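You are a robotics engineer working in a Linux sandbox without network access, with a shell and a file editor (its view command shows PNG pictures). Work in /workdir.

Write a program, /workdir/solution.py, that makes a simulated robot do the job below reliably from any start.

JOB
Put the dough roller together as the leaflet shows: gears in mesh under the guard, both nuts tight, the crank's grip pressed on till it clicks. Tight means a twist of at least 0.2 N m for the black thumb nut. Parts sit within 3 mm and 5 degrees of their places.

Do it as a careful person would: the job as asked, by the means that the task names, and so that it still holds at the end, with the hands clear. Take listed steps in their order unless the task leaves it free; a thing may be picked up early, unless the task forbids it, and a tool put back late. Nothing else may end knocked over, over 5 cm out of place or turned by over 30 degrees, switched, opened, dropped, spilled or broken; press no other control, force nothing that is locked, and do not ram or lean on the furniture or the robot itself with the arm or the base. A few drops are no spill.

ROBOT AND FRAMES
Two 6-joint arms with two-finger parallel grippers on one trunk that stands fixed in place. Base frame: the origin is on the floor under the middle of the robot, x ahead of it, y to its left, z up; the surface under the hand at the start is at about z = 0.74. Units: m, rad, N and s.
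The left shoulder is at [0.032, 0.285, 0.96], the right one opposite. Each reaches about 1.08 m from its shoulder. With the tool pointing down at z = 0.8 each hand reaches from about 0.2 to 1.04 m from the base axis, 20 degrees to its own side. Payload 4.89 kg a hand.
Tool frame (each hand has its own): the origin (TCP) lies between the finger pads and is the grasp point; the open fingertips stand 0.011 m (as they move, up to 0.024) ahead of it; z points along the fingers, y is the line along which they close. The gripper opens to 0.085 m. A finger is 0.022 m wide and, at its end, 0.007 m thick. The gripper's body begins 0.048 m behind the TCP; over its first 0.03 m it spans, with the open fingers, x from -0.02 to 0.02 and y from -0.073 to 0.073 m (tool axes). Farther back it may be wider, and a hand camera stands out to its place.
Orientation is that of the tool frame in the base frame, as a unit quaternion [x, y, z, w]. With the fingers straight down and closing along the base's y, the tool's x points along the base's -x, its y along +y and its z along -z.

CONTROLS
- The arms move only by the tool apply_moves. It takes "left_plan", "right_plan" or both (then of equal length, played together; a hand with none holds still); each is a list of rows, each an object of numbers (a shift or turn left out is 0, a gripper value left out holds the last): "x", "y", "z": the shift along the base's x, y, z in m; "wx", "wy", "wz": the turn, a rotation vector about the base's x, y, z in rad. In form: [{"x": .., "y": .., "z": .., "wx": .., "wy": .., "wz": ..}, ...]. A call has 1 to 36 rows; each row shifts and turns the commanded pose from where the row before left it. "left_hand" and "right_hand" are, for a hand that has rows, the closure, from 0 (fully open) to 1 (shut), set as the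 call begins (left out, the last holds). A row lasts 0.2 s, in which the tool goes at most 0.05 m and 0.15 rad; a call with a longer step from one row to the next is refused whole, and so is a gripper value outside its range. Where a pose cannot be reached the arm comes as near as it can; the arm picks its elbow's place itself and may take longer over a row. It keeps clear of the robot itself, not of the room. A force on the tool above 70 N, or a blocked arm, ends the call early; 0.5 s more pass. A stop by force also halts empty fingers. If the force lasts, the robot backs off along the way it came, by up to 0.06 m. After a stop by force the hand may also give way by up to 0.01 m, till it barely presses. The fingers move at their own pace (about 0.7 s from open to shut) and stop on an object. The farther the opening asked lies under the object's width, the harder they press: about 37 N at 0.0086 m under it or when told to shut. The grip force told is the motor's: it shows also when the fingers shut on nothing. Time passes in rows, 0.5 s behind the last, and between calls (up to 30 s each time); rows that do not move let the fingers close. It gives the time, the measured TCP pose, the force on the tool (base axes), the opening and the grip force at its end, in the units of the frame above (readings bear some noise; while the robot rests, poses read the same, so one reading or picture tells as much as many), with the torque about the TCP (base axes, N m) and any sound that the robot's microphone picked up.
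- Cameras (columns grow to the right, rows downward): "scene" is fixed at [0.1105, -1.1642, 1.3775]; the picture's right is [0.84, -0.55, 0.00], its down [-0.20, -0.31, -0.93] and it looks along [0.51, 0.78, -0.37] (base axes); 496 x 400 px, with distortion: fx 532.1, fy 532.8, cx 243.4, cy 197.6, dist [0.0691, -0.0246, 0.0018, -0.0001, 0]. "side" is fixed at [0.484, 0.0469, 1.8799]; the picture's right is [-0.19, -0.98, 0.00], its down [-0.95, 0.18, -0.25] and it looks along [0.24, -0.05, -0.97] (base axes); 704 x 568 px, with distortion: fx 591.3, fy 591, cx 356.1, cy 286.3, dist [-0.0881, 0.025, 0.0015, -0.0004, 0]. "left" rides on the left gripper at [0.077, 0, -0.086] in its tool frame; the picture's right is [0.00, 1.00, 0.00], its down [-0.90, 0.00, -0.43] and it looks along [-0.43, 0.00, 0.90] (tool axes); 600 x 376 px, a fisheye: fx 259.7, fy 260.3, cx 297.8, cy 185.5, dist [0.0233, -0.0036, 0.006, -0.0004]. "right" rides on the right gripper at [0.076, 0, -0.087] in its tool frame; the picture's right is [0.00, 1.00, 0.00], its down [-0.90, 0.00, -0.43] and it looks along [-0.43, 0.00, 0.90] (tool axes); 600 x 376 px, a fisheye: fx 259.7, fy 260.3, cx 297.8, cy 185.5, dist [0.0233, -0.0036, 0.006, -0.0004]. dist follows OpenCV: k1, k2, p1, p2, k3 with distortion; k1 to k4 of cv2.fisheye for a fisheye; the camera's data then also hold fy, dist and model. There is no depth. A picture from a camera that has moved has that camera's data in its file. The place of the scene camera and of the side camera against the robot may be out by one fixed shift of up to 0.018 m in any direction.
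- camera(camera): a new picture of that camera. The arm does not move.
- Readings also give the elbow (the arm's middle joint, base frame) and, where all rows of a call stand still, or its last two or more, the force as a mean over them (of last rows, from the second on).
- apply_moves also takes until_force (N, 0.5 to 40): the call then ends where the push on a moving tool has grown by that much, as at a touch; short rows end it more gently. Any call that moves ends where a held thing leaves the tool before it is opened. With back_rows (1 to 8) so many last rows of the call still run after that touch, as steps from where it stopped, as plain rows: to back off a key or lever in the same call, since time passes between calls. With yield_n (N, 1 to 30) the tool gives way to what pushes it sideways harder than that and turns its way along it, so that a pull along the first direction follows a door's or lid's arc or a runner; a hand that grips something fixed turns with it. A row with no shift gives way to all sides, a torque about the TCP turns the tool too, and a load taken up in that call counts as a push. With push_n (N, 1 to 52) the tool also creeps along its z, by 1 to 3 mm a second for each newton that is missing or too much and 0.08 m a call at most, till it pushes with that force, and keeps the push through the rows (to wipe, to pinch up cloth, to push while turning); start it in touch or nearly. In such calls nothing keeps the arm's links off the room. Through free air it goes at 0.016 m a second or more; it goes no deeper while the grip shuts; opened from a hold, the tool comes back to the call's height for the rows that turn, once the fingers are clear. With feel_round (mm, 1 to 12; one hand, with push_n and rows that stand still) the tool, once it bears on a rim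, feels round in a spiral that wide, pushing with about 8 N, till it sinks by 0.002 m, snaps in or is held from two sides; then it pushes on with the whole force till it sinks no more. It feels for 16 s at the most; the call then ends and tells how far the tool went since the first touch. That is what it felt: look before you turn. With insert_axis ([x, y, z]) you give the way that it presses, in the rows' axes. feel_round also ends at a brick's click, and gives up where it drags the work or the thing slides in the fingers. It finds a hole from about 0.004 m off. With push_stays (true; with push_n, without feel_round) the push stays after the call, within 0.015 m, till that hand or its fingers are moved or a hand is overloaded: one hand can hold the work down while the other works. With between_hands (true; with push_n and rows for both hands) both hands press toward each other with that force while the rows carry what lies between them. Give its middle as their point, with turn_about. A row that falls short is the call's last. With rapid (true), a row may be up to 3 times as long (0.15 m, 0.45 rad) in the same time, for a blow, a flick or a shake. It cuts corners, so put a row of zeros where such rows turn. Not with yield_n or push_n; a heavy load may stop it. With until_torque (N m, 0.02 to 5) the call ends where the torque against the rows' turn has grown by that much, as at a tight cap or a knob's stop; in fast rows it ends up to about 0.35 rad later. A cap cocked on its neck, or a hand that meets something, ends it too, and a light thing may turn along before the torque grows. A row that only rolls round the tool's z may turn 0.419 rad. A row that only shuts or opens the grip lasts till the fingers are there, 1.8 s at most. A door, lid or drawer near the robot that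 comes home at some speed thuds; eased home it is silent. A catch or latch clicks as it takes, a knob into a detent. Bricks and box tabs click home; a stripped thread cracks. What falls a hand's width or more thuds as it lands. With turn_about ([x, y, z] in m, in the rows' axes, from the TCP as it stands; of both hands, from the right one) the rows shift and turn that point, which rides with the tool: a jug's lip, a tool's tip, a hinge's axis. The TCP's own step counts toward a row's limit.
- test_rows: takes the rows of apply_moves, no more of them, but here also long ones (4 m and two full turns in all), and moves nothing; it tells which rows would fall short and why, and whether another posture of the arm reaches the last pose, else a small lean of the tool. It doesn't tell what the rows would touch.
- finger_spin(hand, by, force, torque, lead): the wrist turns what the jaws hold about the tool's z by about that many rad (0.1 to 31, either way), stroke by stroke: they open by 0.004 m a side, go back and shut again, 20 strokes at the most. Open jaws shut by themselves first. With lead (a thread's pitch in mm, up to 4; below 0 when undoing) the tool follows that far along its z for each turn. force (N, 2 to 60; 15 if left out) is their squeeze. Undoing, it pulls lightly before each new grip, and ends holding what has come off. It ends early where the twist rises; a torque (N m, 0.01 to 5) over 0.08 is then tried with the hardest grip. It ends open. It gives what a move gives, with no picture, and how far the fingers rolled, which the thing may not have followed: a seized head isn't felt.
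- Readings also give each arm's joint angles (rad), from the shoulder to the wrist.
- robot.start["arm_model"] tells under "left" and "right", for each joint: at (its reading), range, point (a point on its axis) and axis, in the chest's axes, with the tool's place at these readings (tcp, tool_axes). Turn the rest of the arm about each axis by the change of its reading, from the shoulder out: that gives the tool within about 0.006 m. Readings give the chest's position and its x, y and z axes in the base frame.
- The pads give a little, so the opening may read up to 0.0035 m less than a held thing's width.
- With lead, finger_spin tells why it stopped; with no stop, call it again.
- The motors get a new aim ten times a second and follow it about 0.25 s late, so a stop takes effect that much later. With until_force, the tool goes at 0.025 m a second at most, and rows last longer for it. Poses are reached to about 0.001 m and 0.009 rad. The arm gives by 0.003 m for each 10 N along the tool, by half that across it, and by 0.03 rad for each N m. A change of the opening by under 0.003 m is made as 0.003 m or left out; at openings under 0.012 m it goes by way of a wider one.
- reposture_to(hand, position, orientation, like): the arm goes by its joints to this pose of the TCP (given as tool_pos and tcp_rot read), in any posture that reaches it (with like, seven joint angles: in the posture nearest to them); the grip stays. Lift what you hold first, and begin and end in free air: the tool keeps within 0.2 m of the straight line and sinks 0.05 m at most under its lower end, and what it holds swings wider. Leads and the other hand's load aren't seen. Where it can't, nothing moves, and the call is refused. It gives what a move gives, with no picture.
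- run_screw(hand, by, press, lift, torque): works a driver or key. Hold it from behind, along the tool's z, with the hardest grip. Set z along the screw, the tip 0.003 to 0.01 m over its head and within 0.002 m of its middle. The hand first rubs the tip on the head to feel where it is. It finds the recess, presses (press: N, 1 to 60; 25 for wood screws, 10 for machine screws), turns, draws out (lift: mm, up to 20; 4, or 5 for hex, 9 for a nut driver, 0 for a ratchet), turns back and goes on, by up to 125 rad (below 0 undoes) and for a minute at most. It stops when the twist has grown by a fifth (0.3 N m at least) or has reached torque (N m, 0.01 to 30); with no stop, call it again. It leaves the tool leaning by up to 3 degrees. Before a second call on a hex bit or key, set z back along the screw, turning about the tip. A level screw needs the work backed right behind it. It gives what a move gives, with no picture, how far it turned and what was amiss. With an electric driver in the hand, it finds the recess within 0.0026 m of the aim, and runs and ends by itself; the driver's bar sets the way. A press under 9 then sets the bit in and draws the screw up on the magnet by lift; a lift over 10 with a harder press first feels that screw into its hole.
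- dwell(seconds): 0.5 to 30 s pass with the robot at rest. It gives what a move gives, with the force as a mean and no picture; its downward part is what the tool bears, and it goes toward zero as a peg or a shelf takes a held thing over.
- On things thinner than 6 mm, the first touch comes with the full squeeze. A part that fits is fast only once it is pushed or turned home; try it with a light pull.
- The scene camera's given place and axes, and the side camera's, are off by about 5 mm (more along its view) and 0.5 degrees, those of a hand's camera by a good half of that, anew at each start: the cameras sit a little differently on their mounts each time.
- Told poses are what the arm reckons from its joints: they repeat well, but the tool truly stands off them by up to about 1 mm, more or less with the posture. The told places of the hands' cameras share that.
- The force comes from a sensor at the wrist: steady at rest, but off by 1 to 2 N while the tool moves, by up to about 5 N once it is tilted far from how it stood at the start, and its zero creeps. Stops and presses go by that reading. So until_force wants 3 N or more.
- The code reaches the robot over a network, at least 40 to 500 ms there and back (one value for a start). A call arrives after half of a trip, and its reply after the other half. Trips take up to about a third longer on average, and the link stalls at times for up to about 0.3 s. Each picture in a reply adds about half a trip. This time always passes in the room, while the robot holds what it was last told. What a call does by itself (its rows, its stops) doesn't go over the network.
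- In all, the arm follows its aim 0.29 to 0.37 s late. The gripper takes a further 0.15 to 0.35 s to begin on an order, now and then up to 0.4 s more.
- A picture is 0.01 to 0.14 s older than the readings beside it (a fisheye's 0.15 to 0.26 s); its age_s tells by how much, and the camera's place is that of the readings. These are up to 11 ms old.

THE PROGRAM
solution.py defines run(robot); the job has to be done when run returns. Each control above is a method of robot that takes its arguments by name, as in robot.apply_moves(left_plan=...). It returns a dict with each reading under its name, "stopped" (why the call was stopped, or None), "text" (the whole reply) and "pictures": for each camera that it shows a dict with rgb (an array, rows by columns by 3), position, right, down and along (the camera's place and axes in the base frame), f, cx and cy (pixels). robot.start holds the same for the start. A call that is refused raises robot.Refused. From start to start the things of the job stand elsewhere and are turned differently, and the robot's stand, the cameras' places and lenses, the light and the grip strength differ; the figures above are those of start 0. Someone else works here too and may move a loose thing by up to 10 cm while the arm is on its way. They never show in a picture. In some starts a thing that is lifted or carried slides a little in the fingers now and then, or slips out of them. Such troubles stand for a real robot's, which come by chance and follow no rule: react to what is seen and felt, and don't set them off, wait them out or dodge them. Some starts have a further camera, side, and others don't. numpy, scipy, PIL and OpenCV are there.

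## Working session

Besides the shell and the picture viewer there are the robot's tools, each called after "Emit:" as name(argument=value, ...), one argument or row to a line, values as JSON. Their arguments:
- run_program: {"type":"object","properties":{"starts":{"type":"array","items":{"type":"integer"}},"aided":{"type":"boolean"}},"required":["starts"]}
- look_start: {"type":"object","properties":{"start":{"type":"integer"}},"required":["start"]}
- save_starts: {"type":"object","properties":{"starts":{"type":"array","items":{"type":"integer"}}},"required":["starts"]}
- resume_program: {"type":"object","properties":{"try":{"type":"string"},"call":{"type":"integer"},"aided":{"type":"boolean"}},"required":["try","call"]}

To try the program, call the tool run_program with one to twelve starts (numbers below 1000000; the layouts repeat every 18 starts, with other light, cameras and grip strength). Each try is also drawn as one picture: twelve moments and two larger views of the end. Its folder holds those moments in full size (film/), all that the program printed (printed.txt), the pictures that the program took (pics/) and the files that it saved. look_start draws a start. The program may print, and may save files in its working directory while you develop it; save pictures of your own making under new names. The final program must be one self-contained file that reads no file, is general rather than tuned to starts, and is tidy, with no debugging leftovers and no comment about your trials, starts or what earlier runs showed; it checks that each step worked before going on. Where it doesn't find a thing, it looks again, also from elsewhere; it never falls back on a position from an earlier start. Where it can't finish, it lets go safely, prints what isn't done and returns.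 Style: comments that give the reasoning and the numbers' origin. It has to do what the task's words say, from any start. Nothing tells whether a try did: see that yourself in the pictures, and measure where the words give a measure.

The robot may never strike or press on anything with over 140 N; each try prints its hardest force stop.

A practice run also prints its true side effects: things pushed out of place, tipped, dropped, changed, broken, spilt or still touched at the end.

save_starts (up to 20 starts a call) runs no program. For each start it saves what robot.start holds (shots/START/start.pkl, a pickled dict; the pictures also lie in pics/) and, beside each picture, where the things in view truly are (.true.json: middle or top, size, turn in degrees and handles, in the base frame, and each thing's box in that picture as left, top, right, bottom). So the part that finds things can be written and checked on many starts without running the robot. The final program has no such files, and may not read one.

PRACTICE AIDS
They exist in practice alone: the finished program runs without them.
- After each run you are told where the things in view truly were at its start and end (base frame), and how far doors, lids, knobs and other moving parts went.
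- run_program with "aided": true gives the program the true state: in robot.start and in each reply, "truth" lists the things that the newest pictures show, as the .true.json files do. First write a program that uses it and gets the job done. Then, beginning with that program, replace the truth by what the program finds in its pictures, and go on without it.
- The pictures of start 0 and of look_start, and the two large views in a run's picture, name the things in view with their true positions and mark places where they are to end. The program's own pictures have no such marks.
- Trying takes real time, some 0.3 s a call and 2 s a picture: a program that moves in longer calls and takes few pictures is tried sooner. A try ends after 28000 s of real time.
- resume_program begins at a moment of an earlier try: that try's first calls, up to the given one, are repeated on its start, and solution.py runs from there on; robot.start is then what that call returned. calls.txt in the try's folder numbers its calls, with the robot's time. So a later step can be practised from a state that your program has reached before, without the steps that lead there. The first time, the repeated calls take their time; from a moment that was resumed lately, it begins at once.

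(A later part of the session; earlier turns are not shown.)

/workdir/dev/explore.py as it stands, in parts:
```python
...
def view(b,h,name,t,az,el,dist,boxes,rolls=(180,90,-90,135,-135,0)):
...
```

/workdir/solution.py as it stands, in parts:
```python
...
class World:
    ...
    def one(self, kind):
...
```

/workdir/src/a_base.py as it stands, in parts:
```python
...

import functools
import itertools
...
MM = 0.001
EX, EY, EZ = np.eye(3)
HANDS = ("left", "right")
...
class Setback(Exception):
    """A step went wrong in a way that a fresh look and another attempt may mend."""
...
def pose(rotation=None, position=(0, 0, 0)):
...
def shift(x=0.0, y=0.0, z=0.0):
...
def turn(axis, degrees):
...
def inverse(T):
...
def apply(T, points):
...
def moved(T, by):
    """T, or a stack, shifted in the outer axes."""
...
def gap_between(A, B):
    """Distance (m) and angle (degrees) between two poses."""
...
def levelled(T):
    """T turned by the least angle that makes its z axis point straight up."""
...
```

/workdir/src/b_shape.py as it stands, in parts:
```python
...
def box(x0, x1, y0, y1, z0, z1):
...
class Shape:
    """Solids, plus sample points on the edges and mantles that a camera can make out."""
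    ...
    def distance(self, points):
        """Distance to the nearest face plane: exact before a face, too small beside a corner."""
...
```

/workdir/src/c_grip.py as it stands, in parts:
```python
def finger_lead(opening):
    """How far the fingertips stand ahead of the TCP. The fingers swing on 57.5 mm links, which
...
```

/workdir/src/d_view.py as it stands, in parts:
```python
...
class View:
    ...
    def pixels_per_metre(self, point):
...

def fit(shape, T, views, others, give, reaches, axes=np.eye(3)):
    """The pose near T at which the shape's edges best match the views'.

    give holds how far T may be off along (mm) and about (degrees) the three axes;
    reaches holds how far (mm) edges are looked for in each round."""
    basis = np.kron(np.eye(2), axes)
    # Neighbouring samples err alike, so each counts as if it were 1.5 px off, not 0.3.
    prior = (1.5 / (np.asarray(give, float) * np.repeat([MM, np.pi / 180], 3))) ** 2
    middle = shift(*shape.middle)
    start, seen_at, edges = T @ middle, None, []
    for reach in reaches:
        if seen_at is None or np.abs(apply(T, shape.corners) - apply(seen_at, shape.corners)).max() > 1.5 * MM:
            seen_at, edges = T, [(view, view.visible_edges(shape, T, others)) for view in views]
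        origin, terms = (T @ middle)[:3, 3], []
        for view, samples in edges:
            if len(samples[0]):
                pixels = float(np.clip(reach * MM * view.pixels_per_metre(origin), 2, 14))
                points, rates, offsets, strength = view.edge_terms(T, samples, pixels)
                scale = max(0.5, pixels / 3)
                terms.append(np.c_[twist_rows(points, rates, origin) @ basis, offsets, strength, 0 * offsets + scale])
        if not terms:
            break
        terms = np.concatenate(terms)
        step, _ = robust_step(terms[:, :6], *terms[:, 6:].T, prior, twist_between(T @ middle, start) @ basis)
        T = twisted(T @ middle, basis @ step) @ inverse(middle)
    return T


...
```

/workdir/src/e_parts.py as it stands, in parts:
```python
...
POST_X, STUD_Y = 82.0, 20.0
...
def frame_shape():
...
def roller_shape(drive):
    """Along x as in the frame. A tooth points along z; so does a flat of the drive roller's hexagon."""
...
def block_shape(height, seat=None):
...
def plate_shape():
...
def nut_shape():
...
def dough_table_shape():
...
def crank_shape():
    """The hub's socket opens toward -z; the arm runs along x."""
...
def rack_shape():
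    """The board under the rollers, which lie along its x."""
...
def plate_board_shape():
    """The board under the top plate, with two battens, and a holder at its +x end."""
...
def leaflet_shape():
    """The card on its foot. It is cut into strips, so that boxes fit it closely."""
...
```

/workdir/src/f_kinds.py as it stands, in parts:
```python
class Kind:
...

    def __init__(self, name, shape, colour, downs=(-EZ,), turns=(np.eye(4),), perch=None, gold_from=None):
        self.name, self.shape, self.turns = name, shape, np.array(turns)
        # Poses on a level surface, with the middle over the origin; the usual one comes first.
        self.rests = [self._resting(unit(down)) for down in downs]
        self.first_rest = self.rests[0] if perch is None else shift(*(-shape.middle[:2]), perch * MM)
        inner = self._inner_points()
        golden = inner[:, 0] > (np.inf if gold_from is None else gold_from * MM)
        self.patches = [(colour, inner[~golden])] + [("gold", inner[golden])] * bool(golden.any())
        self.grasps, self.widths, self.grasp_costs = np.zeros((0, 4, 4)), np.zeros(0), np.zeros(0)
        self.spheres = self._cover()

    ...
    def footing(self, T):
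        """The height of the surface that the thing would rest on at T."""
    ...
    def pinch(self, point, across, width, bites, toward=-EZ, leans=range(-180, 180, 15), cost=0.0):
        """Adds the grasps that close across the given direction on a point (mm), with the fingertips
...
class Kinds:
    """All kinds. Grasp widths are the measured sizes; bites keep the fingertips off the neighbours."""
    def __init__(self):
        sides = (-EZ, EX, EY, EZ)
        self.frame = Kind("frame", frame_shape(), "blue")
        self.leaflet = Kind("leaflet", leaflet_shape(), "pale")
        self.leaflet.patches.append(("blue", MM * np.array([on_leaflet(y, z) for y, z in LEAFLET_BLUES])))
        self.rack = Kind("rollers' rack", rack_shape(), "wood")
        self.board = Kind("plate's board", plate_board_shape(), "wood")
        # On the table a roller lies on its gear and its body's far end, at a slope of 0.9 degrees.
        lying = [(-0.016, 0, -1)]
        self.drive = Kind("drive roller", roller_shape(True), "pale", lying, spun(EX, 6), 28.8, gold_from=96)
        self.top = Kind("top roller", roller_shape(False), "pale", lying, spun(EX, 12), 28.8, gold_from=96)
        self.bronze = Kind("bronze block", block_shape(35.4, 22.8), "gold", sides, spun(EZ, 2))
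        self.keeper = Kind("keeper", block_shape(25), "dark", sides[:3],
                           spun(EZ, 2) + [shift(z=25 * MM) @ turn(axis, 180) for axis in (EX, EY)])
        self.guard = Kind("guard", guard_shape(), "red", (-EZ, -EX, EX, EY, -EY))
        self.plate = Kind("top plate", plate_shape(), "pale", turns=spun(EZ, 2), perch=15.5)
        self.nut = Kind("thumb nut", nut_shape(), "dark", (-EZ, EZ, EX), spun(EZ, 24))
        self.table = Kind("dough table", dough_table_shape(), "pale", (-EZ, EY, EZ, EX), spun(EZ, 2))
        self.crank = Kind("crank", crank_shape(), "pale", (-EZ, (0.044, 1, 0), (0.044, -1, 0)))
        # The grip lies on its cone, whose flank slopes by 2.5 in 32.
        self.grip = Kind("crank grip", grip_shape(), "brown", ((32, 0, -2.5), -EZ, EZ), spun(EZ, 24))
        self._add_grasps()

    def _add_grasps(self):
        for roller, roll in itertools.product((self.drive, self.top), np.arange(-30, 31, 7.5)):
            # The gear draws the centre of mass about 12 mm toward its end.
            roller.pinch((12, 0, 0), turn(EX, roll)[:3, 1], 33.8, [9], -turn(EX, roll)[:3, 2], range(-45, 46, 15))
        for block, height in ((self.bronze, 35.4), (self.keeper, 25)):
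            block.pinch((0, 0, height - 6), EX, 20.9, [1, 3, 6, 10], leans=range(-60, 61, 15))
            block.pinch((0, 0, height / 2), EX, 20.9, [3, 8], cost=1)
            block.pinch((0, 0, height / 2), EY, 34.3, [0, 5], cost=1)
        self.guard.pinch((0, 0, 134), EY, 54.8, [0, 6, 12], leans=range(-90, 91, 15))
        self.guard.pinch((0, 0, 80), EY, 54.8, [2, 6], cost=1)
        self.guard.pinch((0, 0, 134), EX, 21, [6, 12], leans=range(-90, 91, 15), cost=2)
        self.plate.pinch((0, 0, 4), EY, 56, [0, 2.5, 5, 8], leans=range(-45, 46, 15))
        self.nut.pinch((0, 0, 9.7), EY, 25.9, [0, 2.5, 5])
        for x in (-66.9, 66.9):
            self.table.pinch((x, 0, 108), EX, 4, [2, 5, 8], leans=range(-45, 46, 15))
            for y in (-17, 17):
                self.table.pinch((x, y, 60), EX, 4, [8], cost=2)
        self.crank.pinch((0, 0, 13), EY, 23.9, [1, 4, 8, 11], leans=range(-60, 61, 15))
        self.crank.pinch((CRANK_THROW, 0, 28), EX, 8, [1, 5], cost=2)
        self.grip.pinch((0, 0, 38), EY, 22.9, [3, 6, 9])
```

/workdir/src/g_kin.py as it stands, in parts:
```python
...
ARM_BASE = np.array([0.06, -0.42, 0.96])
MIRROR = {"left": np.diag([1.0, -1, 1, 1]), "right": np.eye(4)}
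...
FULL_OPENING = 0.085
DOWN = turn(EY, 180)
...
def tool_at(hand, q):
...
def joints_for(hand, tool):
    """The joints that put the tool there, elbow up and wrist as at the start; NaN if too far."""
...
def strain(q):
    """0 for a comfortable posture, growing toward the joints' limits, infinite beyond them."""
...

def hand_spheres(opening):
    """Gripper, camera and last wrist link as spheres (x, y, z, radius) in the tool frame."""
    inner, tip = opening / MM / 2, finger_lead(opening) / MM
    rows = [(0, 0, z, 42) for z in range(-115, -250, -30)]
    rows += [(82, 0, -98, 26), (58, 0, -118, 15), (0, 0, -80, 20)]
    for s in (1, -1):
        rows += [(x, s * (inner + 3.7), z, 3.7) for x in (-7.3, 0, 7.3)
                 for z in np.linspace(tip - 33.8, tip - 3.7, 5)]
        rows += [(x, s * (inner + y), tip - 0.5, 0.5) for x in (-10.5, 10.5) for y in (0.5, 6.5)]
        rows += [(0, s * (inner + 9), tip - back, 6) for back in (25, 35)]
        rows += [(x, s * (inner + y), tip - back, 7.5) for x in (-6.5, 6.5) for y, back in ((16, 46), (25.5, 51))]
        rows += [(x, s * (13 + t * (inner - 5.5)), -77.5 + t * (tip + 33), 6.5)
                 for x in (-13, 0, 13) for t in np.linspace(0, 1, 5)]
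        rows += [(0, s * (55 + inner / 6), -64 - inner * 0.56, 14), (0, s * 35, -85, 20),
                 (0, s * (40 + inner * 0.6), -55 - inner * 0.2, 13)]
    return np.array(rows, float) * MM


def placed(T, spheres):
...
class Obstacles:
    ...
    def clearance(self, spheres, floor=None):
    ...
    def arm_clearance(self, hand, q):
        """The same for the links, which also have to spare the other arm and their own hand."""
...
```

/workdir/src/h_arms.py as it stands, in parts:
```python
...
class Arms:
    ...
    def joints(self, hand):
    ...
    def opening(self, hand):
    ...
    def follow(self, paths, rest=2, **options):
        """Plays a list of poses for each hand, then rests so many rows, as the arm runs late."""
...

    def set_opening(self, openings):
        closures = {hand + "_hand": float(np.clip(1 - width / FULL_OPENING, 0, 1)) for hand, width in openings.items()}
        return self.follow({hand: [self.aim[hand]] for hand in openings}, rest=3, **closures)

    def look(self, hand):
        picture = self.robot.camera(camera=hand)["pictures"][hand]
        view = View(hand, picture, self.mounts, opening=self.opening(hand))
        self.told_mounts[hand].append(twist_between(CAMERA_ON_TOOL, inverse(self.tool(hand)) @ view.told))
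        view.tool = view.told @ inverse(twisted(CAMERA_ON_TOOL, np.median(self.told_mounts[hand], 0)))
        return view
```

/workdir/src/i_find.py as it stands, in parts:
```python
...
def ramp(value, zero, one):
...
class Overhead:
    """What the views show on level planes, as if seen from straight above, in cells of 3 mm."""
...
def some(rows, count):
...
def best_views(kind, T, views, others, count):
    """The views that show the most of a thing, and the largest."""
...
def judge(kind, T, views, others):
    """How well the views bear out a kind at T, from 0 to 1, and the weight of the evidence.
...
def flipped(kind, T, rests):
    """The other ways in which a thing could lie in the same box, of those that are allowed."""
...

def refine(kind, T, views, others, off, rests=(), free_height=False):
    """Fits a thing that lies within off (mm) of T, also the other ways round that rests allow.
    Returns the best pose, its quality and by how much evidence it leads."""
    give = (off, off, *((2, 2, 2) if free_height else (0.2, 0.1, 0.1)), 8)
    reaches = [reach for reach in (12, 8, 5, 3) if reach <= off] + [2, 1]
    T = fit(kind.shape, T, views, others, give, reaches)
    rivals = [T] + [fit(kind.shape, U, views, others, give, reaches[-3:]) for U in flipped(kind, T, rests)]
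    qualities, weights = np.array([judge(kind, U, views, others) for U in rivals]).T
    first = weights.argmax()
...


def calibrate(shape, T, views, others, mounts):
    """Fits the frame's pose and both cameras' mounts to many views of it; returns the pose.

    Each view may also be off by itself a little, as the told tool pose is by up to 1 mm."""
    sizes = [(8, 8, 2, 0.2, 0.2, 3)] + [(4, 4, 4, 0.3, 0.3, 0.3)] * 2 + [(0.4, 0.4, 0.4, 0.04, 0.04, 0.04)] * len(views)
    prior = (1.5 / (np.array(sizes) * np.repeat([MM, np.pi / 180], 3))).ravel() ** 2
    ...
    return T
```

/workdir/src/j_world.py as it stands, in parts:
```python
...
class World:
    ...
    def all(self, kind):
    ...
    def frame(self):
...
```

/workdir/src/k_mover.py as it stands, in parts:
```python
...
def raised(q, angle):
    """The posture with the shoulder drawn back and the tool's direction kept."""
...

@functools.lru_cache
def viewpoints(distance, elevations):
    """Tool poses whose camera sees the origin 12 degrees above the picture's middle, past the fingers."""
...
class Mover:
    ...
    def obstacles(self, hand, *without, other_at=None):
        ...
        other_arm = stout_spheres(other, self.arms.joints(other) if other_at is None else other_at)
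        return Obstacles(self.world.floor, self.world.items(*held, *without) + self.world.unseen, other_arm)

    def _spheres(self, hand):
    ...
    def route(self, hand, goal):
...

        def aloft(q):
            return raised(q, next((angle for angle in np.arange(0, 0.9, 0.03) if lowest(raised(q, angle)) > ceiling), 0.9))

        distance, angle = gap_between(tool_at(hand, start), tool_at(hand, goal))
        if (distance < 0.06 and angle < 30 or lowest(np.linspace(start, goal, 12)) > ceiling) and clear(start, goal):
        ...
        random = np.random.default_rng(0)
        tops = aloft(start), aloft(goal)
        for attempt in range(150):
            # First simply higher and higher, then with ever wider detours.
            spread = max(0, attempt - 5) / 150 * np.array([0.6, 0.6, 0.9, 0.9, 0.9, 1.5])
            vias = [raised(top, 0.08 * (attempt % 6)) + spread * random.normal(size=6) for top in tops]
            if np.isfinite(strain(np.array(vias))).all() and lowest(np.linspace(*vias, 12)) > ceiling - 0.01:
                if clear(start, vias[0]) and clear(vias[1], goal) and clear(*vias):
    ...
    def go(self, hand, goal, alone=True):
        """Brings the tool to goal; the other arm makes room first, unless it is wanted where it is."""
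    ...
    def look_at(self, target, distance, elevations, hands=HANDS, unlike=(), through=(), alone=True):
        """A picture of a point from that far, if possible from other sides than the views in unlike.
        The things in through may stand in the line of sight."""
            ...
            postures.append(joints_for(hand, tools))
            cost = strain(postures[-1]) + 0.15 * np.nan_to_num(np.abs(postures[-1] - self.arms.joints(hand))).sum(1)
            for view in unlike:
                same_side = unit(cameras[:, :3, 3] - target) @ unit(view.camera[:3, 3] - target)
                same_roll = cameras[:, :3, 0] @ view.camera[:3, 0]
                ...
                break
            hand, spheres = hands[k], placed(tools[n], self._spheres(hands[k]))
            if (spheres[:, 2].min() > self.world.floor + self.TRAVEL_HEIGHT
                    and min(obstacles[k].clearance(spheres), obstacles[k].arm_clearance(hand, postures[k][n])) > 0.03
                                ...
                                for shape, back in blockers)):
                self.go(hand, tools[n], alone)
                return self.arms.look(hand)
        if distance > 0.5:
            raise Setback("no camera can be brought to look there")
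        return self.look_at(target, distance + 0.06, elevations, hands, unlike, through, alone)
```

View /workdir/dev/m.png

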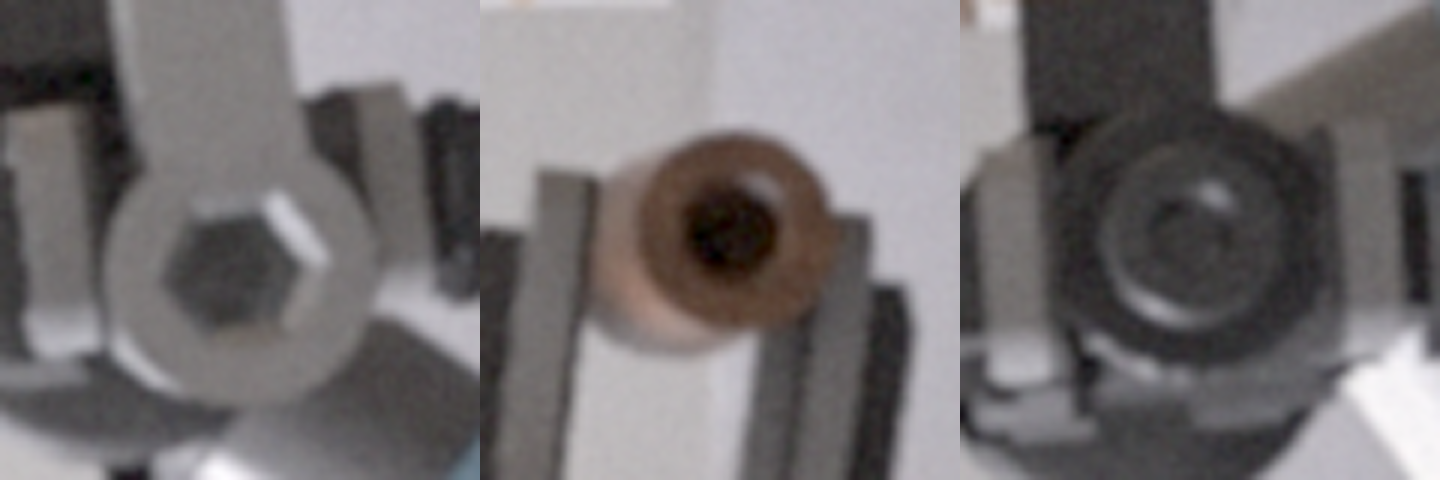

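```bash
cd /workdir; cat > src/l_plan.py <<'EOF'


# ---------------------------------------------------------------------------------------------
# Choosing hands and grasps
# ---------------------------------------------------------------------------------------------

class Stop:
    """A pose at which a part is taken or let go, and what each grasp of each hand costs there.

    Costs start as lower bounds from reach and lean. The slow test for room is made on demand."""

    # The open hand comes and goes along its fingers, over this length.
    RUN_IN = 0.045
    # The gap on either side between the open fingers and the part: the widest that fits is used.
    PLAYS = 0.009, 0.004

    def __init__(self, kind, T, obstacles, way=(0.045 * EZ,), liking=None):
        """way holds the shifts from T that the part comes through, the farthest first;
        liking gives further costs of tool poses."""
        self.kind, self.pose, self.obstacles, self.way = kind, T, obstacles, np.array(way)
        tools = (T @ kind.turns)[:, None] @ kind.grasps
        # The wrist would meet the table at more than 65 degrees from the vertical.
        upright = -tools[..., 2, 2]
        costs = np.where(upright > 0.42, kind.grasp_costs + 3 * (1 - upright), np.inf)
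        costs = costs + (liking(tools) if liking else 0)
        self.costs = np.array([costs + strain(joints_for(hand, tools)) for hand in HANDS], np.float32)
        self.best, self.plays = self.costs.min(1), {}

    def choice(self, h, j):
        """The cheapest variant of grasp j for hand h: the part's pose under its symmetry, and the play."""
        m = self.costs[h, :, j].argmin()
        return self.pose @ self.kind.turns[m], self.plays[h, m, j]

    def settled(self, h, j):
        """Whether the cost of this grasp is exact; if it is not, one more variant is tested."""
        m = self.costs[h, :, j].argmin()
        if (h, m, j) in self.plays:
            return True
        tool = self.pose @ self.kind.turns[m] @ self.kind.grasps[j]
        cost, self.plays[h, m, j] = self._crowding(HANDS[h], tool, self.kind.widths[j])
        self.costs[h, m, j] += cost
        self.best[h, j] = self.costs[h, :, j].min()
        return False

    def _crowding(self, hand, tool, width):
        obstacles = self.obstacles[hand]
        corners = np.r_[self.way, np.zeros((1, 3))]
        shifts = np.concatenate([np.linspace(a, b, 4) for a, b in zip(corners, corners[1:])])
        carried = np.array([moved(tool, by) for by in shifts])
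        backed = np.array([tool @ shift(z=-back) for back in np.linspace(0, self.RUN_IN, 4)])
        gap = obstacles.clearance(placed(carried, hand_spheres(width)))
        if gap > MM and obstacles.arm_clearance(hand, joints_for(hand, np.r_[carried[::3], backed[-1:]])) > 0.012:
            for play in self.PLAYS:
                open_gap = obstacles.clearance(placed(backed, hand_spheres(width + 2 * play)))
                if open_gap > (3 * MM if play > self.PLAYS[-1] else MM):
                    return 2 * (1 - ramp(min(gap, open_gap), 0, 7 * MM)) ** 2 + 0.3 * (play < self.PLAYS[0]), play
        return np.inf, 0.0

    def cheapest(self):
        """The cost, hand and grasp of the best way to hold the part here."""
        while True:
            h, j = np.unravel_index(self.best.argmin(), self.best.shape)
            if not np.isfinite(self.best[h, j]) or self.settled(h, j):
                return self.best[h, j], h, j


# Setting a part down and taking it anew is worth this much awkwardness.
REGRASP_COST = 6.0


def plan_carries(start, goals, waysides=(), most=3):
    """The cheapest chain of carries from start to one of the goals, by way of the wayside stops.
    Returns its cost and a list of (from, to, hand, grasp), which is empty if there is no chain."""
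    stops = [*goals, *waysides]
    table = np.array([stop.best for stop in stops]).reshape(len(stops), -1)
    while True:
        # rests[k] holds, for each stop, the cost from there on with at most k more carries.
        rests = [np.where(np.arange(len(stops)) < len(goals), 0, np.inf)]
        for _ in range(most - 1 if waysides else 0):
            onward = (table + (table + rests[-1][:, None]).min(0)).min(1) + REGRASP_COST
            rests.append(np.minimum(rests[0], onward))
        chain, here, total = [], start, None
        for rest in rests[::-1]:
            costs = here.best.ravel() + table + rest[:, None]
            k, grasp = np.unravel_index(costs.argmin(), costs.shape)
            total = costs[k, grasp] if total is None else total
            if not np.isfinite(total):
                return total, []
            chain.append((here, stops[k], *np.unravel_index(grasp, here.best.shape)))
            here = stops[k]
            if k < len(goals):
                break
        if all(stop.settled(h, j) for *ends, h, j in chain for stop in ends):
            return total, chain
        for _, stop, _, _ in chain:
            table[stops.index(stop)] = stop.best.ravel()
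EOF
python3 - <<'EOF'
p='/workdir/src/g_kin.py';s=open(p).read()
s=s.replace("def hand_spheres(opening):","@functools.lru_cache\ndef hand_spheres(opening):")
open(p,'w').write(s)
p='/workdir/src/d_view.py';s=open(p).read()
s=s.replace("def fit(shape, T, views, others, give, reaches, axes=np.eye(3)):","def fit(shape, T, views, others, give, reaches, axes=np.eye(3), pivot=None):")
s=s.replace("""    give holds how far T may be off along (mm) and about (degrees) the three axes;
    reaches holds how far (mm) edges are looked for in each round.\"\"\"""","""    give holds how far T may be off along (mm) and about (degrees) the three axes, which pass
    through the shape's middle or a pivot in its frame. reaches holds how far (mm) edges are
    looked for in each round.\"\"\"""")
s=s.replace("middle = shift(*shape.middle)\n    start,","middle = shift(*(shape.middle if pivot is None else pivot))\n    start,")
open(p,'w').write(s)
EOF
grep -n "pivot" src/d_view.py
```

```text
158:def fit(shape, T, views, others, give, reaches, axes=np.eye(3), pivot=None):
162:    through the shape's middle or a pivot in its frame. reaches holds how far (mm) edges are
167:    middle = shift(*(shape.middle if pivot is None else pivot))
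```

```bash
cd /workdir; ls src; wc -l src/l_plan.py; grep -n "lru_cache" src/*.py; python3 -c "exec(open('dev/core.py').read()); K=Kinds(); print({k.name:(len(k.turns),len(k.grasps),len(k.spheres)) for k in vars(K).values()})"
```

```text
a_base.py
b_shape.py
c_grip.py
d_view.py
e_parts.py
f_kinds.py
g_kin.py
h_arms.py
i_find.py
j_world.py
k_mover.py
l_plan.py
96 src/l_plan.py
src/g_kin.py:80:@functools.lru_cache
src/k_mover.py:26:@functools.lru_cache
{'frame': (1, 0, 88), 'leaflet': (1, 0, 55), "rollers' rack": (1, 0, 60), "plate's board": (1, 0, 48), 'drive roller': (6, 126, 51), 'top roller': (12, 126, 43), 'bronze block': (2, 264, 51), 'keeper': (4, 264, 40), 'guard': (1, 202, 61), 'top plate': (2, 56, 68), 'thumb nut': (24, 144, 38), 'dough table': (2, 132, 80), 'crank': (1, 140, 66), 'crank grip': (24, 144, 41)}
```

```bash
cd /workdir; python3 - <<'EOF'
p='src/l_plan.py';s=open(p).read()
s=s.replace("""        costs = costs + (liking(tools) if liking else 0)
""","""        for width in np.unique(kind.widths):
            spheres = hand_spheres(width)
            lowest = (tools[..., 2, :3] @ spheres[:, :3].T - spheres[:, 3]).min(-1) + tools[..., 2, 3]
            costs[(kind.widths == width) & (lowest < obstacles["left"].floor + MM)] = np.inf
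        costs = costs + (liking(tools) if liking else 0)
""")
open(p,'w').write(s)

p='src/i_find.py';s=open(p).read()
a=s.index('def refine(');b=s.index('def calibrate(')
s=s[:a]+'''def refine(kind, T, views, others, off, rests=(), askew=0.15):
    """Fits a thing that lies within off (mm) of T and within askew (mm and degrees) of its height
    and level, also the other ways round that rests allow. Returns the best pose and its quality."""
    give = (off, off, askew, askew, askew, 8)
    reaches = [reach for reach in (12, 8, 5, 3) if reach <= off] + [2, 1]
    T = fit(kind.shape, T, views, others, give, reaches)
    rivals = [T] + [fit(kind.shape, U, views, others, give, reaches[-3:]) for U in flipped(kind, T, rests)]
    qualities, weights = np.array([judge(kind, U, views, others) for U in rivals]).T
    return rivals[weights.argmax()], qualities[weights.argmax()]


def fit_roll(kind, T, views, others, rolls):
    """A roller's pose, turned about its axis as its teeth show; the fit starts from each of the rolls."""
    rivals = [fit(kind.shape, T @ turn(EX, roll), views, others, (0.5, 0.3, 0.3, 5, 0.2, 0.2), (1.5, 1, 0.7),
                  T[:3, :3]) for roll in rolls]
    return max(rivals, key=lambda U: judge(kind, U, views, others)[1])


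'''+s[b:]
s=s.replace("sizes = [(8, 8, 2, 0.2, 0.2, 3)]","sizes = [(8, 8, 0.3, 0.03, 0.03, 3)]")
open(p,'w').write(s)

p='src/f_kinds.py';s=open(p).read()
s=s.replace('''    def __init__(self, name, shape, colour, downs=(-EZ,), turns=(np.eye(4),), perch=None, gold_from=None):
        self.name, self.shape, self.turns = name, shape, np.array(turns)''','''    def __init__(self, name, shape, colour, clarity, downs=(-EZ,), turns=(np.eye(4),), perch=None, gold_from=None):
        """clarity is the quality that judge() usually gives the real thing; downs holds the directions
        that can point down; perch is the height (mm) at which it lies on its board."""
        self.name, self.shape, self.clarity, self.turns = name, shape, clarity, np.array(turns)''')
for a,b in [('frame_shape(), "blue")','frame_shape(), "blue", 0.6)'),('leaflet_shape(), "pale")','leaflet_shape(), "pale", 0.35)'),
 ('rack_shape(), "wood")','rack_shape(), "wood", 0.4)'),('plate_board_shape(), "wood")','plate_board_shape(), "wood", 0.4)'),
 ('roller_shape(True), "pale", ','roller_shape(True), "pale", 0.4, '),('roller_shape(False), "pale", ','roller_shape(False), "pale", 0.4, '),
 ('"gold", sides','"gold", 0.48, sides'),('block_shape(25), "dark", ','block_shape(25), "dark", 0.5, '),('"red", (','"red", 0.68, ('),
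 ('plate_shape(), "pale", ','plate_shape(), "pale", 0.72, '),('nut_shape(), "dark", ','nut_shape(), "dark", 0.72, '),
 ('dough_table_shape(), "pale", ','dough_table_shape(), "pale", 0.56, '),('crank_shape(), "pale", ','crank_shape(), "pale", 0.56, '),('"brown", ','"brown", 0.7, ')]:
    assert a in s,a
    s=s.replace(a,b)
s=s.replace('''        self._add_grasps()
''','''        self._add_grasps()
        # The loose parts and their numbers, the plainest first: each one found is ruled out for the next.
        # Both rollers are looked for as the short one.
        self.stock = [(self.guard, 1), (self.plate, 1), (self.top, 2), (self.table, 2), (self.bronze, 2),
                      (self.grip, 1), (self.nut, 2), (self.keeper, 2), (self.crank, 1)]
        self.fixtures = self.frame, self.leaflet, self.rack, self.board
''')
s=s.replace('''    def _add_grasps(self):
''','''    def _add_grasps(self):
        for s in (1, -1):
            self.frame.pinch((s * POST_X, s * STUD_Y, 150), EX, 13.2, [14], leans=range(-40, 41, 10))
''')
open(p,'w').write(s)
EOF
cat > src/j_world.py <<'EOF'


# ---------------------------------------------------------------------------------------------
# What is where
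# ---------------------------------------------------------------------------------------------

class Thing:
    def __init__(self, kind, T, quality=1.0):
        self.kind, self.pose, self.quality = kind, T, quality
        # Its pose in the frame's axes, once it has been fitted.
        self.seat = None
        # Whether it has fallen, and so may lie askew.
        self.fallen = False

    @property
    def middle(self):
        return apply(self.pose, self.kind.shape.middle)


class World:
    """The things on the table, as last seen."""

    # The table's height, from the robot's description.
    FLOOR = 0.74
    # Where things are looked for, from (x, y) to (x, y): a little more than the arms can reach.
    AREA = (0.15, -0.8), (1.25, 0.85)

    def __init__(self):
        self.kinds, self.things = Kinds(), []
        # Until the leaflet, the tallest thing, is found, it may be anywhere beyond the shoulders.
        self.unseen = [(Shape([box(290, 1300, -1000, 1000, 0, 275)], step=500), shift(z=self.FLOOR))]
        # The lines (normal and offset) round that part of the table on which things were seen to stand.
        self.bounds = None

    def all(self, kind):
        return [thing for thing in self.things if thing.kind is kind]

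    @property
    def frame(self):
        return self.all(self.kinds.frame)[0]

    @property
    def fitted(self):
        return [thing for thing in self.things if thing.seat is not None]

    @property
    def loose(self):
        return [thing for thing in self.things if thing.seat is None and thing.kind not in self.kinds.fixtures]

    def items(self, *without):
        return [(thing.kind.shape, thing.pose) for thing in self.things if thing not in without]

    def move(self, thing, T):
        """Notes a new pose; the frame takes along what is fitted to it."""
        thing.pose = T
        if thing.kind is self.kinds.frame:
            for part in self.fitted:
                part.pose = T @ part.seat
        elif thing.seat is not None:
            thing.seat = inverse(self.frame.pose) @ T

    def mark_bounds(self):
        corners = np.concatenate([apply(T, shape.corners) for shape, T in self.items()])
        self.bounds = ConvexHull(corners[:, :2]).equations

    def inland(self, points):
        """How far points lie within the bounds."""
        return -(points[..., :2] @ self.bounds[:, :2].T + self.bounds[:, 2]).max(-1)

    def ground(self, points, without):
        """The height over the table of the frame's base or the board that lies at each point, else 0."""
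        heights = np.zeros(len(points))
        for thing in self.things:
            if thing.kind in (self.kinds.frame, self.kinds.rack, self.kinds.board) and thing not in without:
                middle, half = thing.kind.shape.boxes[0]
                heights[(np.abs(apply(inverse(thing.pose), points) - middle) < half)[:, :2].all(1)] = 2 * half[2]
        return heights

    def search(self, kind, overhead, rests, count, without=(), hints=(), askew=0.15):
        """Things of this kind that are not yet known, as the views show them, the best first."""
        others = self.items(*without)

        def grounded(points, rest):
            return points + EZ * self.ground(points, without)[:, None] * (kind.footing(rest) < MM)

        def free(points):
            gaps = [shape.distance(apply(inverse(T), points)) for shape, T in others]
            return np.min(gaps + [np.ones(len(points))], 0) > 0.3 * np.ptp(kind.shape.corners, axis=0).min()

        proposals = [(score, pose(T[:3, :3], grounded(T[None, :3, 3], rest)[0])) for rest in rests
                     for score, T in overhead.proposals(kind, rest, count, lambda at: free(grounded(at, rest)))]
        proposals = sorted(proposals, key=lambda found: -found[0])[:count] + [(1.0, T) for T in hints]
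        ranked = []
        for score, T in proposals:
            views = best_views(kind, T, overhead.views, others, 5)
            T, quality = refine(kind, T, views, others, 12 if kind.shape.radius > 0.2 else 8, rests, askew)
            ranked.append((quality * np.sqrt(score), Thing(kind, T, quality)))
        things = []
        for _, thing in sorted(ranked, key=lambda pair: -pair[0]):
            if all(np.linalg.norm(thing.middle - better.middle) > 0.02 for better in things):
                things.append(thing)
        return things
EOF
sed -i 's/self\.world\.floor/World.FLOOR/g' src/k_mover.py
python3 - <<'EOF'
p='/workdir/src/k_mover.py';s=open(p).read()
a=s.index("        def aloft(q):");b=s.index("        distance, angle = gap_between(tool_at(hand, start)")
s=s[:a]+'''        def aloft(q, extra, straight):
            """A posture above the ceiling: straight up if that is asked and in reach, else swung up."""
            above = joints_for(hand, moved(tool_at(hand, q), EZ * (max(0, ceiling - lowest(q)) + 0.4 * extra)))
            if straight and np.isfinite(strain(above)):
                return above
            angle = next((angle for angle in np.arange(0, 0.9, 0.03) if lowest(raised(q, angle)) > ceiling), 0.9)
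            return raised(q, angle + extra)

'''+s[b:]
s=s.replace('''        tops = aloft(start), aloft(goal)
        for attempt in range(150):
            # First simply higher and higher, then with ever wider detours.
            spread = max(0, attempt - 5) / 150 * np.array([0.6, 0.6, 0.9, 0.9, 0.9, 1.5])
            vias = [raised(top, 0.08 * (attempt % 6)) + spread * random.normal(size=6) for top in tops]
''','''        for attempt in range(200):
            # First simply higher and higher, then with ever wider detours.
            spread = max(0, attempt - 11) / 200 * np.array([0.6, 0.6, 0.9, 0.9, 0.9, 1.5])
            vias = [aloft(end, 0.08 * (attempt % 6), attempt % 12 < 6) + spread * random.normal(size=6)
                    for end in (start, goal)]
''')
s=s.replace('''            hand, spheres = hands[k], placed(tools[n], self._spheres(hands[k]))
''','''            hand, spheres = hands[k], placed(tools[n], hand_spheres(FULL_OPENING))
''')
s=s.replace('''                self.go(hand, tools[n], alone)
                return self.arms.look(hand)
''','''                self.go(hand, tools[n], alone)
                self.arms.open_to(hand, FULL_OPENING)
                return self.arms.look(hand)
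''')
s=s.replace('''            cost = strain(postures[-1]) + 0.15 * np.nan_to_num(np.abs(postures[-1] - self.arms.joints(hand))).sum(1)
''','''            cost = strain(postures[-1]) + 0.15 * np.nan_to_num(np.abs(postures[-1] - self.arms.joints(hand))).sum(1)
            cost += 5 * np.linalg.norm(apply(MIRROR[hand], ARM_BASE) - target)
''')
s=s.replace('''"""A picture of a point from that far, if possible''','''"""An empty hand's picture of a point from that far, if possible''')
open(p,'w').write(s)
p='/workdir/src/h_arms.py';s=open(p).read()
a=s.index("    def set_opening(");b=s.index("    def look(")
s=s[:a]+'''    def open_to(self, hand, width):
        """Sets the opening, and waits for the fingers, which may begin up to 0.75 s late."""
        if abs(width - self.opening(hand)) > 3 * MM:
            closure = float(np.clip(1 - width / FULL_OPENING, 0, 1))
            self.follow({hand: [self.aim[hand]]}, rest=4, **{hand + "_hand": closure})

'''+s[b:]
open(p,'w').write(s)
EOF
cat > src/m_eyes.py <<'EOF'


# ---------------------------------------------------------------------------------------------
# Looking
# ---------------------------------------------------------------------------------------------

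class Eyes:
    """Finds the things, and measures them from close by."""

    # Each hand's looks over its own half of the table: x, |y|, and the tool's lean and roll.
    SURVEY = ((0.42, 0.42, 0, 0), (0.62, 0.46, 0, -70), (0.78, 0.38, 15, -130),
              (0.78, 0.1, 15, 140), (0.62, 0.12, 0, 60), (0.42, 0.1, 0, 0))
    # At this height the fingers pass well over the leaflet.
    SURVEY_HEIGHT = 1.12
    # Shares of a kind's clarity: above SURE it is the real thing, below DOUBTFUL it is not,
    # and from close by LIKELY is enough.
    SURE, LIKELY, DOUBTFUL = 0.75, 0.6, 0.4

    def __init__(self, arms, world, mover):
        self.arms, self.world, self.mover, self.kinds = arms, world, mover, world.kinds

    def _survey(self, attempt):
        views = []
        for hand, (x, y, lean, roll) in itertools.product(HANDS, self.SURVEY):
            tool = shift(x, -y, self.SURVEY_HEIGHT) @ turn(EY, -lean) @ turn(EZ, -roll - 70 * attempt) @ DOWN
            with contextlib.suppress(Setback):
                self.mover.go(hand, MIRROR[hand] @ tool @ MIRROR[hand])
                views.append(self.arms.look(hand))
        return views

    def _beside_frame(self, attempt):
        """Steep views of the table on both sides of the frame, each time from somewhat elsewhere."""
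        views = []
        for side, (x, y) in itertools.product((1, -1), ((-0.12, 0.18), (-0.1, 0.42), (0.14, 0.42), (0.14, 0.18))):
            target = self.world.frame.pose[:3, 3] + (x, side * (y + 0.08 * (attempt % 2)), 0)
            with contextlib.suppress(Setback):
                views.append(self.mover.look_at(target, 0.38, (70 - 10 * attempt, 85), unlike=views[-1:],
                                                through=self.world.things))
        return views

    def views_of(self, thing, count, distance, elevations, hands=HANDS, unlike=()):
        """Views of a thing by one hand, each from another side."""
        views = []
        through = [thing] + self.world.fitted * (thing is self.world.frame)
        for _ in range(count):
            views.append(self.mover.look_at(thing.middle, distance, elevations, hands, [*unlike, *views], through))
            hands = (views[0].name,)
        return views

    def get_bearings(self):
        """Finds frame and leaflet, and calibrates the cameras on the frame. Returns the views."""
        world, unseen = self.world, self.world.unseen
        for attempt in range(3):
            world.things, world.unseen = [], unseen
            self.arms.mounts.update({hand: np.eye(4) for hand in HANDS})
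            views = self._survey(attempt)
            for kind in (self.kinds.frame, self.kinds.leaflet):
                found = world.search(kind, Overhead(views, world.FLOOR, *world.AREA), [kind.first_rest], 4)
                world.things += [thing for thing in found[:1] if thing.quality > self.DOUBTFUL * kind.clarity]
            # A leaflet that three surveys do not show is not in the arms' way.
            if world.all(self.kinds.frame) and (world.all(self.kinds.leaflet) or attempt == 2):
                frame, world.unseen = world.frame, []
                close = [view for hand in HANDS[::-1] for view in self.views_of(frame, 6, 0.33, (40, 60, 80), (hand,))]
                frame.pose = calibrate(frame.kind.shape, frame.pose, close, world.items(frame), self.arms.mounts)
                qualities = [judge(frame.kind, frame.pose, [view], world.items(frame))[0] for view in close]
                if np.percentile(qualities, 20) > self.LIKELY * frame.kind.clarity:
                    return views + close
        raise Setback("the frame is nowhere to be seen")

    def take_stock(self, views):
        """Finds all loose parts, and the boards that some of them lie on."""
        world, kinds = self.world, self.kinds
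        for attempt in range(4):
            views = views[-24:] + (self._survey(attempt) if attempt == 2 else []) + self._beside_frame(attempt)
            overhead = Overhead(views, world.FLOOR, *world.AREA)
            for kind, count in kinds.stock:
                # Only the tall guard topples by itself; for the others that is a late resort.
                rests = [kind.first_rest] + (kind.rests if kind is kinds.guard or attempt > 1 else [])
                for thing in world.search(kind, overhead, rests, count + 3) if len(world.all(kind)) < count else ():
                    if len(world.all(kind)) < count and thing.quality > self.DOUBTFUL * kind.clarity:
                        world.things.append(thing)
                        if thing.quality < self.SURE * kind.clarity and not self._confirm(thing, rests):
                            world.things.remove(thing)
            missing = [kind.name for kind, count in kinds.stock if len(world.all(kind)) < count]
            if not missing:
                self._tell_rollers(views)
                self._find_boards(overhead)
                world.mark_bounds()
                return
        raise Setback("not found: " + ", ".join(missing))

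    def _tell_rollers(self, views):
        """The drive roller is the one that shows more of a hexagon beyond its shaft."""
        def lead(thing):
            others = self.world.items(thing)
            best = best_views(thing.kind, thing.pose, views, others, 8)
            return np.subtract(*(judge(kind, thing.pose, best, others)[1] for kind in (self.kinds.drive, self.kinds.top)))
        max(self.world.all(self.kinds.top), key=lead).kind = self.kinds.drive

    def _find_boards(self, overhead):
        """The boards are mostly hidden, so the parts on them hint at where they are."""
        world, kinds = self.world, self.kinds
        drive, top, plate = (levelled(world.all(kind)[0].pose) for kind in (kinds.drive, kinds.top, kinds.plate))
        hints = {kinds.rack: [T @ shift(y=y) for T in (drive, top) for y in (-0.036, 0.036)],
                 kinds.board: [plate @ S @ shift(0.045) for S in kinds.plate.turns]}
        for kind, poses in hints.items():
            poses = [pose(T[:3, :3], (*T[:2, 3], world.FLOOR)) for T in poses]
            world.things += world.search(kind, overhead, [kind.first_rest], 2, hints=poses)[:1]

    def _close_views(self, thing):
        return self.views_of(thing, 2, 0.25 + 0.6 * thing.kind.shape.radius, (50, 70))

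    def _confirm(self, thing, rests):
        try:
            return self.measure(thing, self._close_views(thing), 8, rests)
        except Setback:
            return False

    def measure(self, thing, views, off, rests=()):
        """Fits a thing that lies on the table, within off (mm); tells whether the views bear it out."""
        kind = thing.kind
        others = self.world.items(thing)
        T, quality = refine(kind, thing.pose, views, others, off, rests, 4 if thing.fallen else 0.15)
        if quality > self.LIKELY * kind.clarity:
            self.world.move(thing, T)
        return quality > self.LIKELY * kind.clarity

    def _gone(self, thing, views):
        """Whether a thing is missing from its place, as far as the views show that place well."""
        kind, others = thing.kind, self.world.items(thing)
        points = apply(thing.pose, some(kind.patches[0][1], 20))
        views = [view for view in views if view.worth > 0.7 and view.pixels_per_metre(thing.middle) > 600
                 and view.free(points, others).mean() > 0.7]
        return bool(views) and refine(kind, thing.pose, views, others, 3)[1] < self.DOUBTFUL * kind.clarity

    def inspect(self, thing):
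        """Measures a thing from close by, and finds whatever has been moved in its neighbourhood."""
        views = self._close_views(thing)
        if not self.measure(thing, views, 8, [thing.kind.first_rest, *thing.kind.rests]):
            views = self.find_again(thing)
        if thing.kind in (self.kinds.drive, self.kinds.top):
            rolls = np.arange(0, 360 / len(thing.kind.turns), 7.5)
            thing.pose = fit_roll(thing.kind, thing.pose, views, self.world.items(thing), rolls)
        for other in [self.world.frame, *self.world.loose]:
            if other is not thing and self._gone(other, views):
                with contextlib.suppress(Setback):
                    self.find_again(other)

    def find_again(self, thing):
        """Looks for a thing round its last place, then everywhere. Returns close views of it."""
        world, kind, last = self.world, thing.kind, thing.pose
        without = [thing] + world.fitted * (thing is world.frame)
        rests, views = [kind.first_rest, *kind.rests], []
        for attempt in range(4):
            if attempt < 2:
                area = thing.middle[:2] - 0.3, thing.middle[:2] + 0.3
                with contextlib.suppress(Setback):
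                    views += self.views_of(thing, 3, 0.36, (60, 75, 88), unlike=views)
            else:
                area, views = world.AREA, self._survey(attempt) + self._beside_frame(attempt - 2)
            overhead = Overhead(views, world.FLOOR, *area)
            for found in world.search(kind, overhead, rests, 6, without, askew=4 if thing.fallen else 0.15)[:2]:
                if found.quality > self.DOUBTFUL * kind.clarity:
                    world.move(thing, found.pose)
                    with contextlib.suppress(Setback):
                        close = self._close_views(thing)
                        if self.measure(thing, close, 8, rests):
                            return close
                    world.move(thing, last)
        raise Setback(f"the {kind.name} is nowhere to be seen")

    def locate_frame(self, view):
        """Corrects the frame's pose to what this camera sees from this posture."""
        frame = self.world.frame
        others = self.world.items(frame)
        T = fit(frame.kind.shape, frame.pose, [view], others, (1.5, 1.5, 0.1, 0.02, 0.02, 0.3), (3, 2, 1, 0.7))
        if judge(frame.kind, T, [view], others)[0] < self.DOUBTFUL * frame.kind.clarity:
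            raise Setback("the frame is not where it was")
        self.world.move(frame, T)

    def locate_held(self, hand, view):
        """Corrects the pose of the held part in the hand: it may have slid or swung between the pads."""
        thing, in_hand = self.mover.loads[hand]
        kind, others = thing.kind, self.world.items(thing)
        pads = apply(inverse(in_hand), EZ * (finger_lead(view.opening) - 0.01))

        def fitted(start, give, reaches):
            T = fit(kind.shape, start, [view], others, give, reaches, view.tool[:3, :3], pads)
            return (*judge(kind, T, [view], others), T)

        quality, _, T = fitted(view.tool @ in_hand, (2, 0.5, 0.7, 1, 2, 1), (3, 2, 1, 0.7))
        if quality < self.DOUBTFUL * kind.clarity:
            raise Setback(f"the {kind.name} does not sit in the hand as it should")
        thing.pose = T
        self.mover.loads[hand] = thing, inverse(view.tool) @ T
EOF
sed -i 's/^import functools/import contextlib\nimport functools/' src/a_base.py
```

```text
(no output)
```

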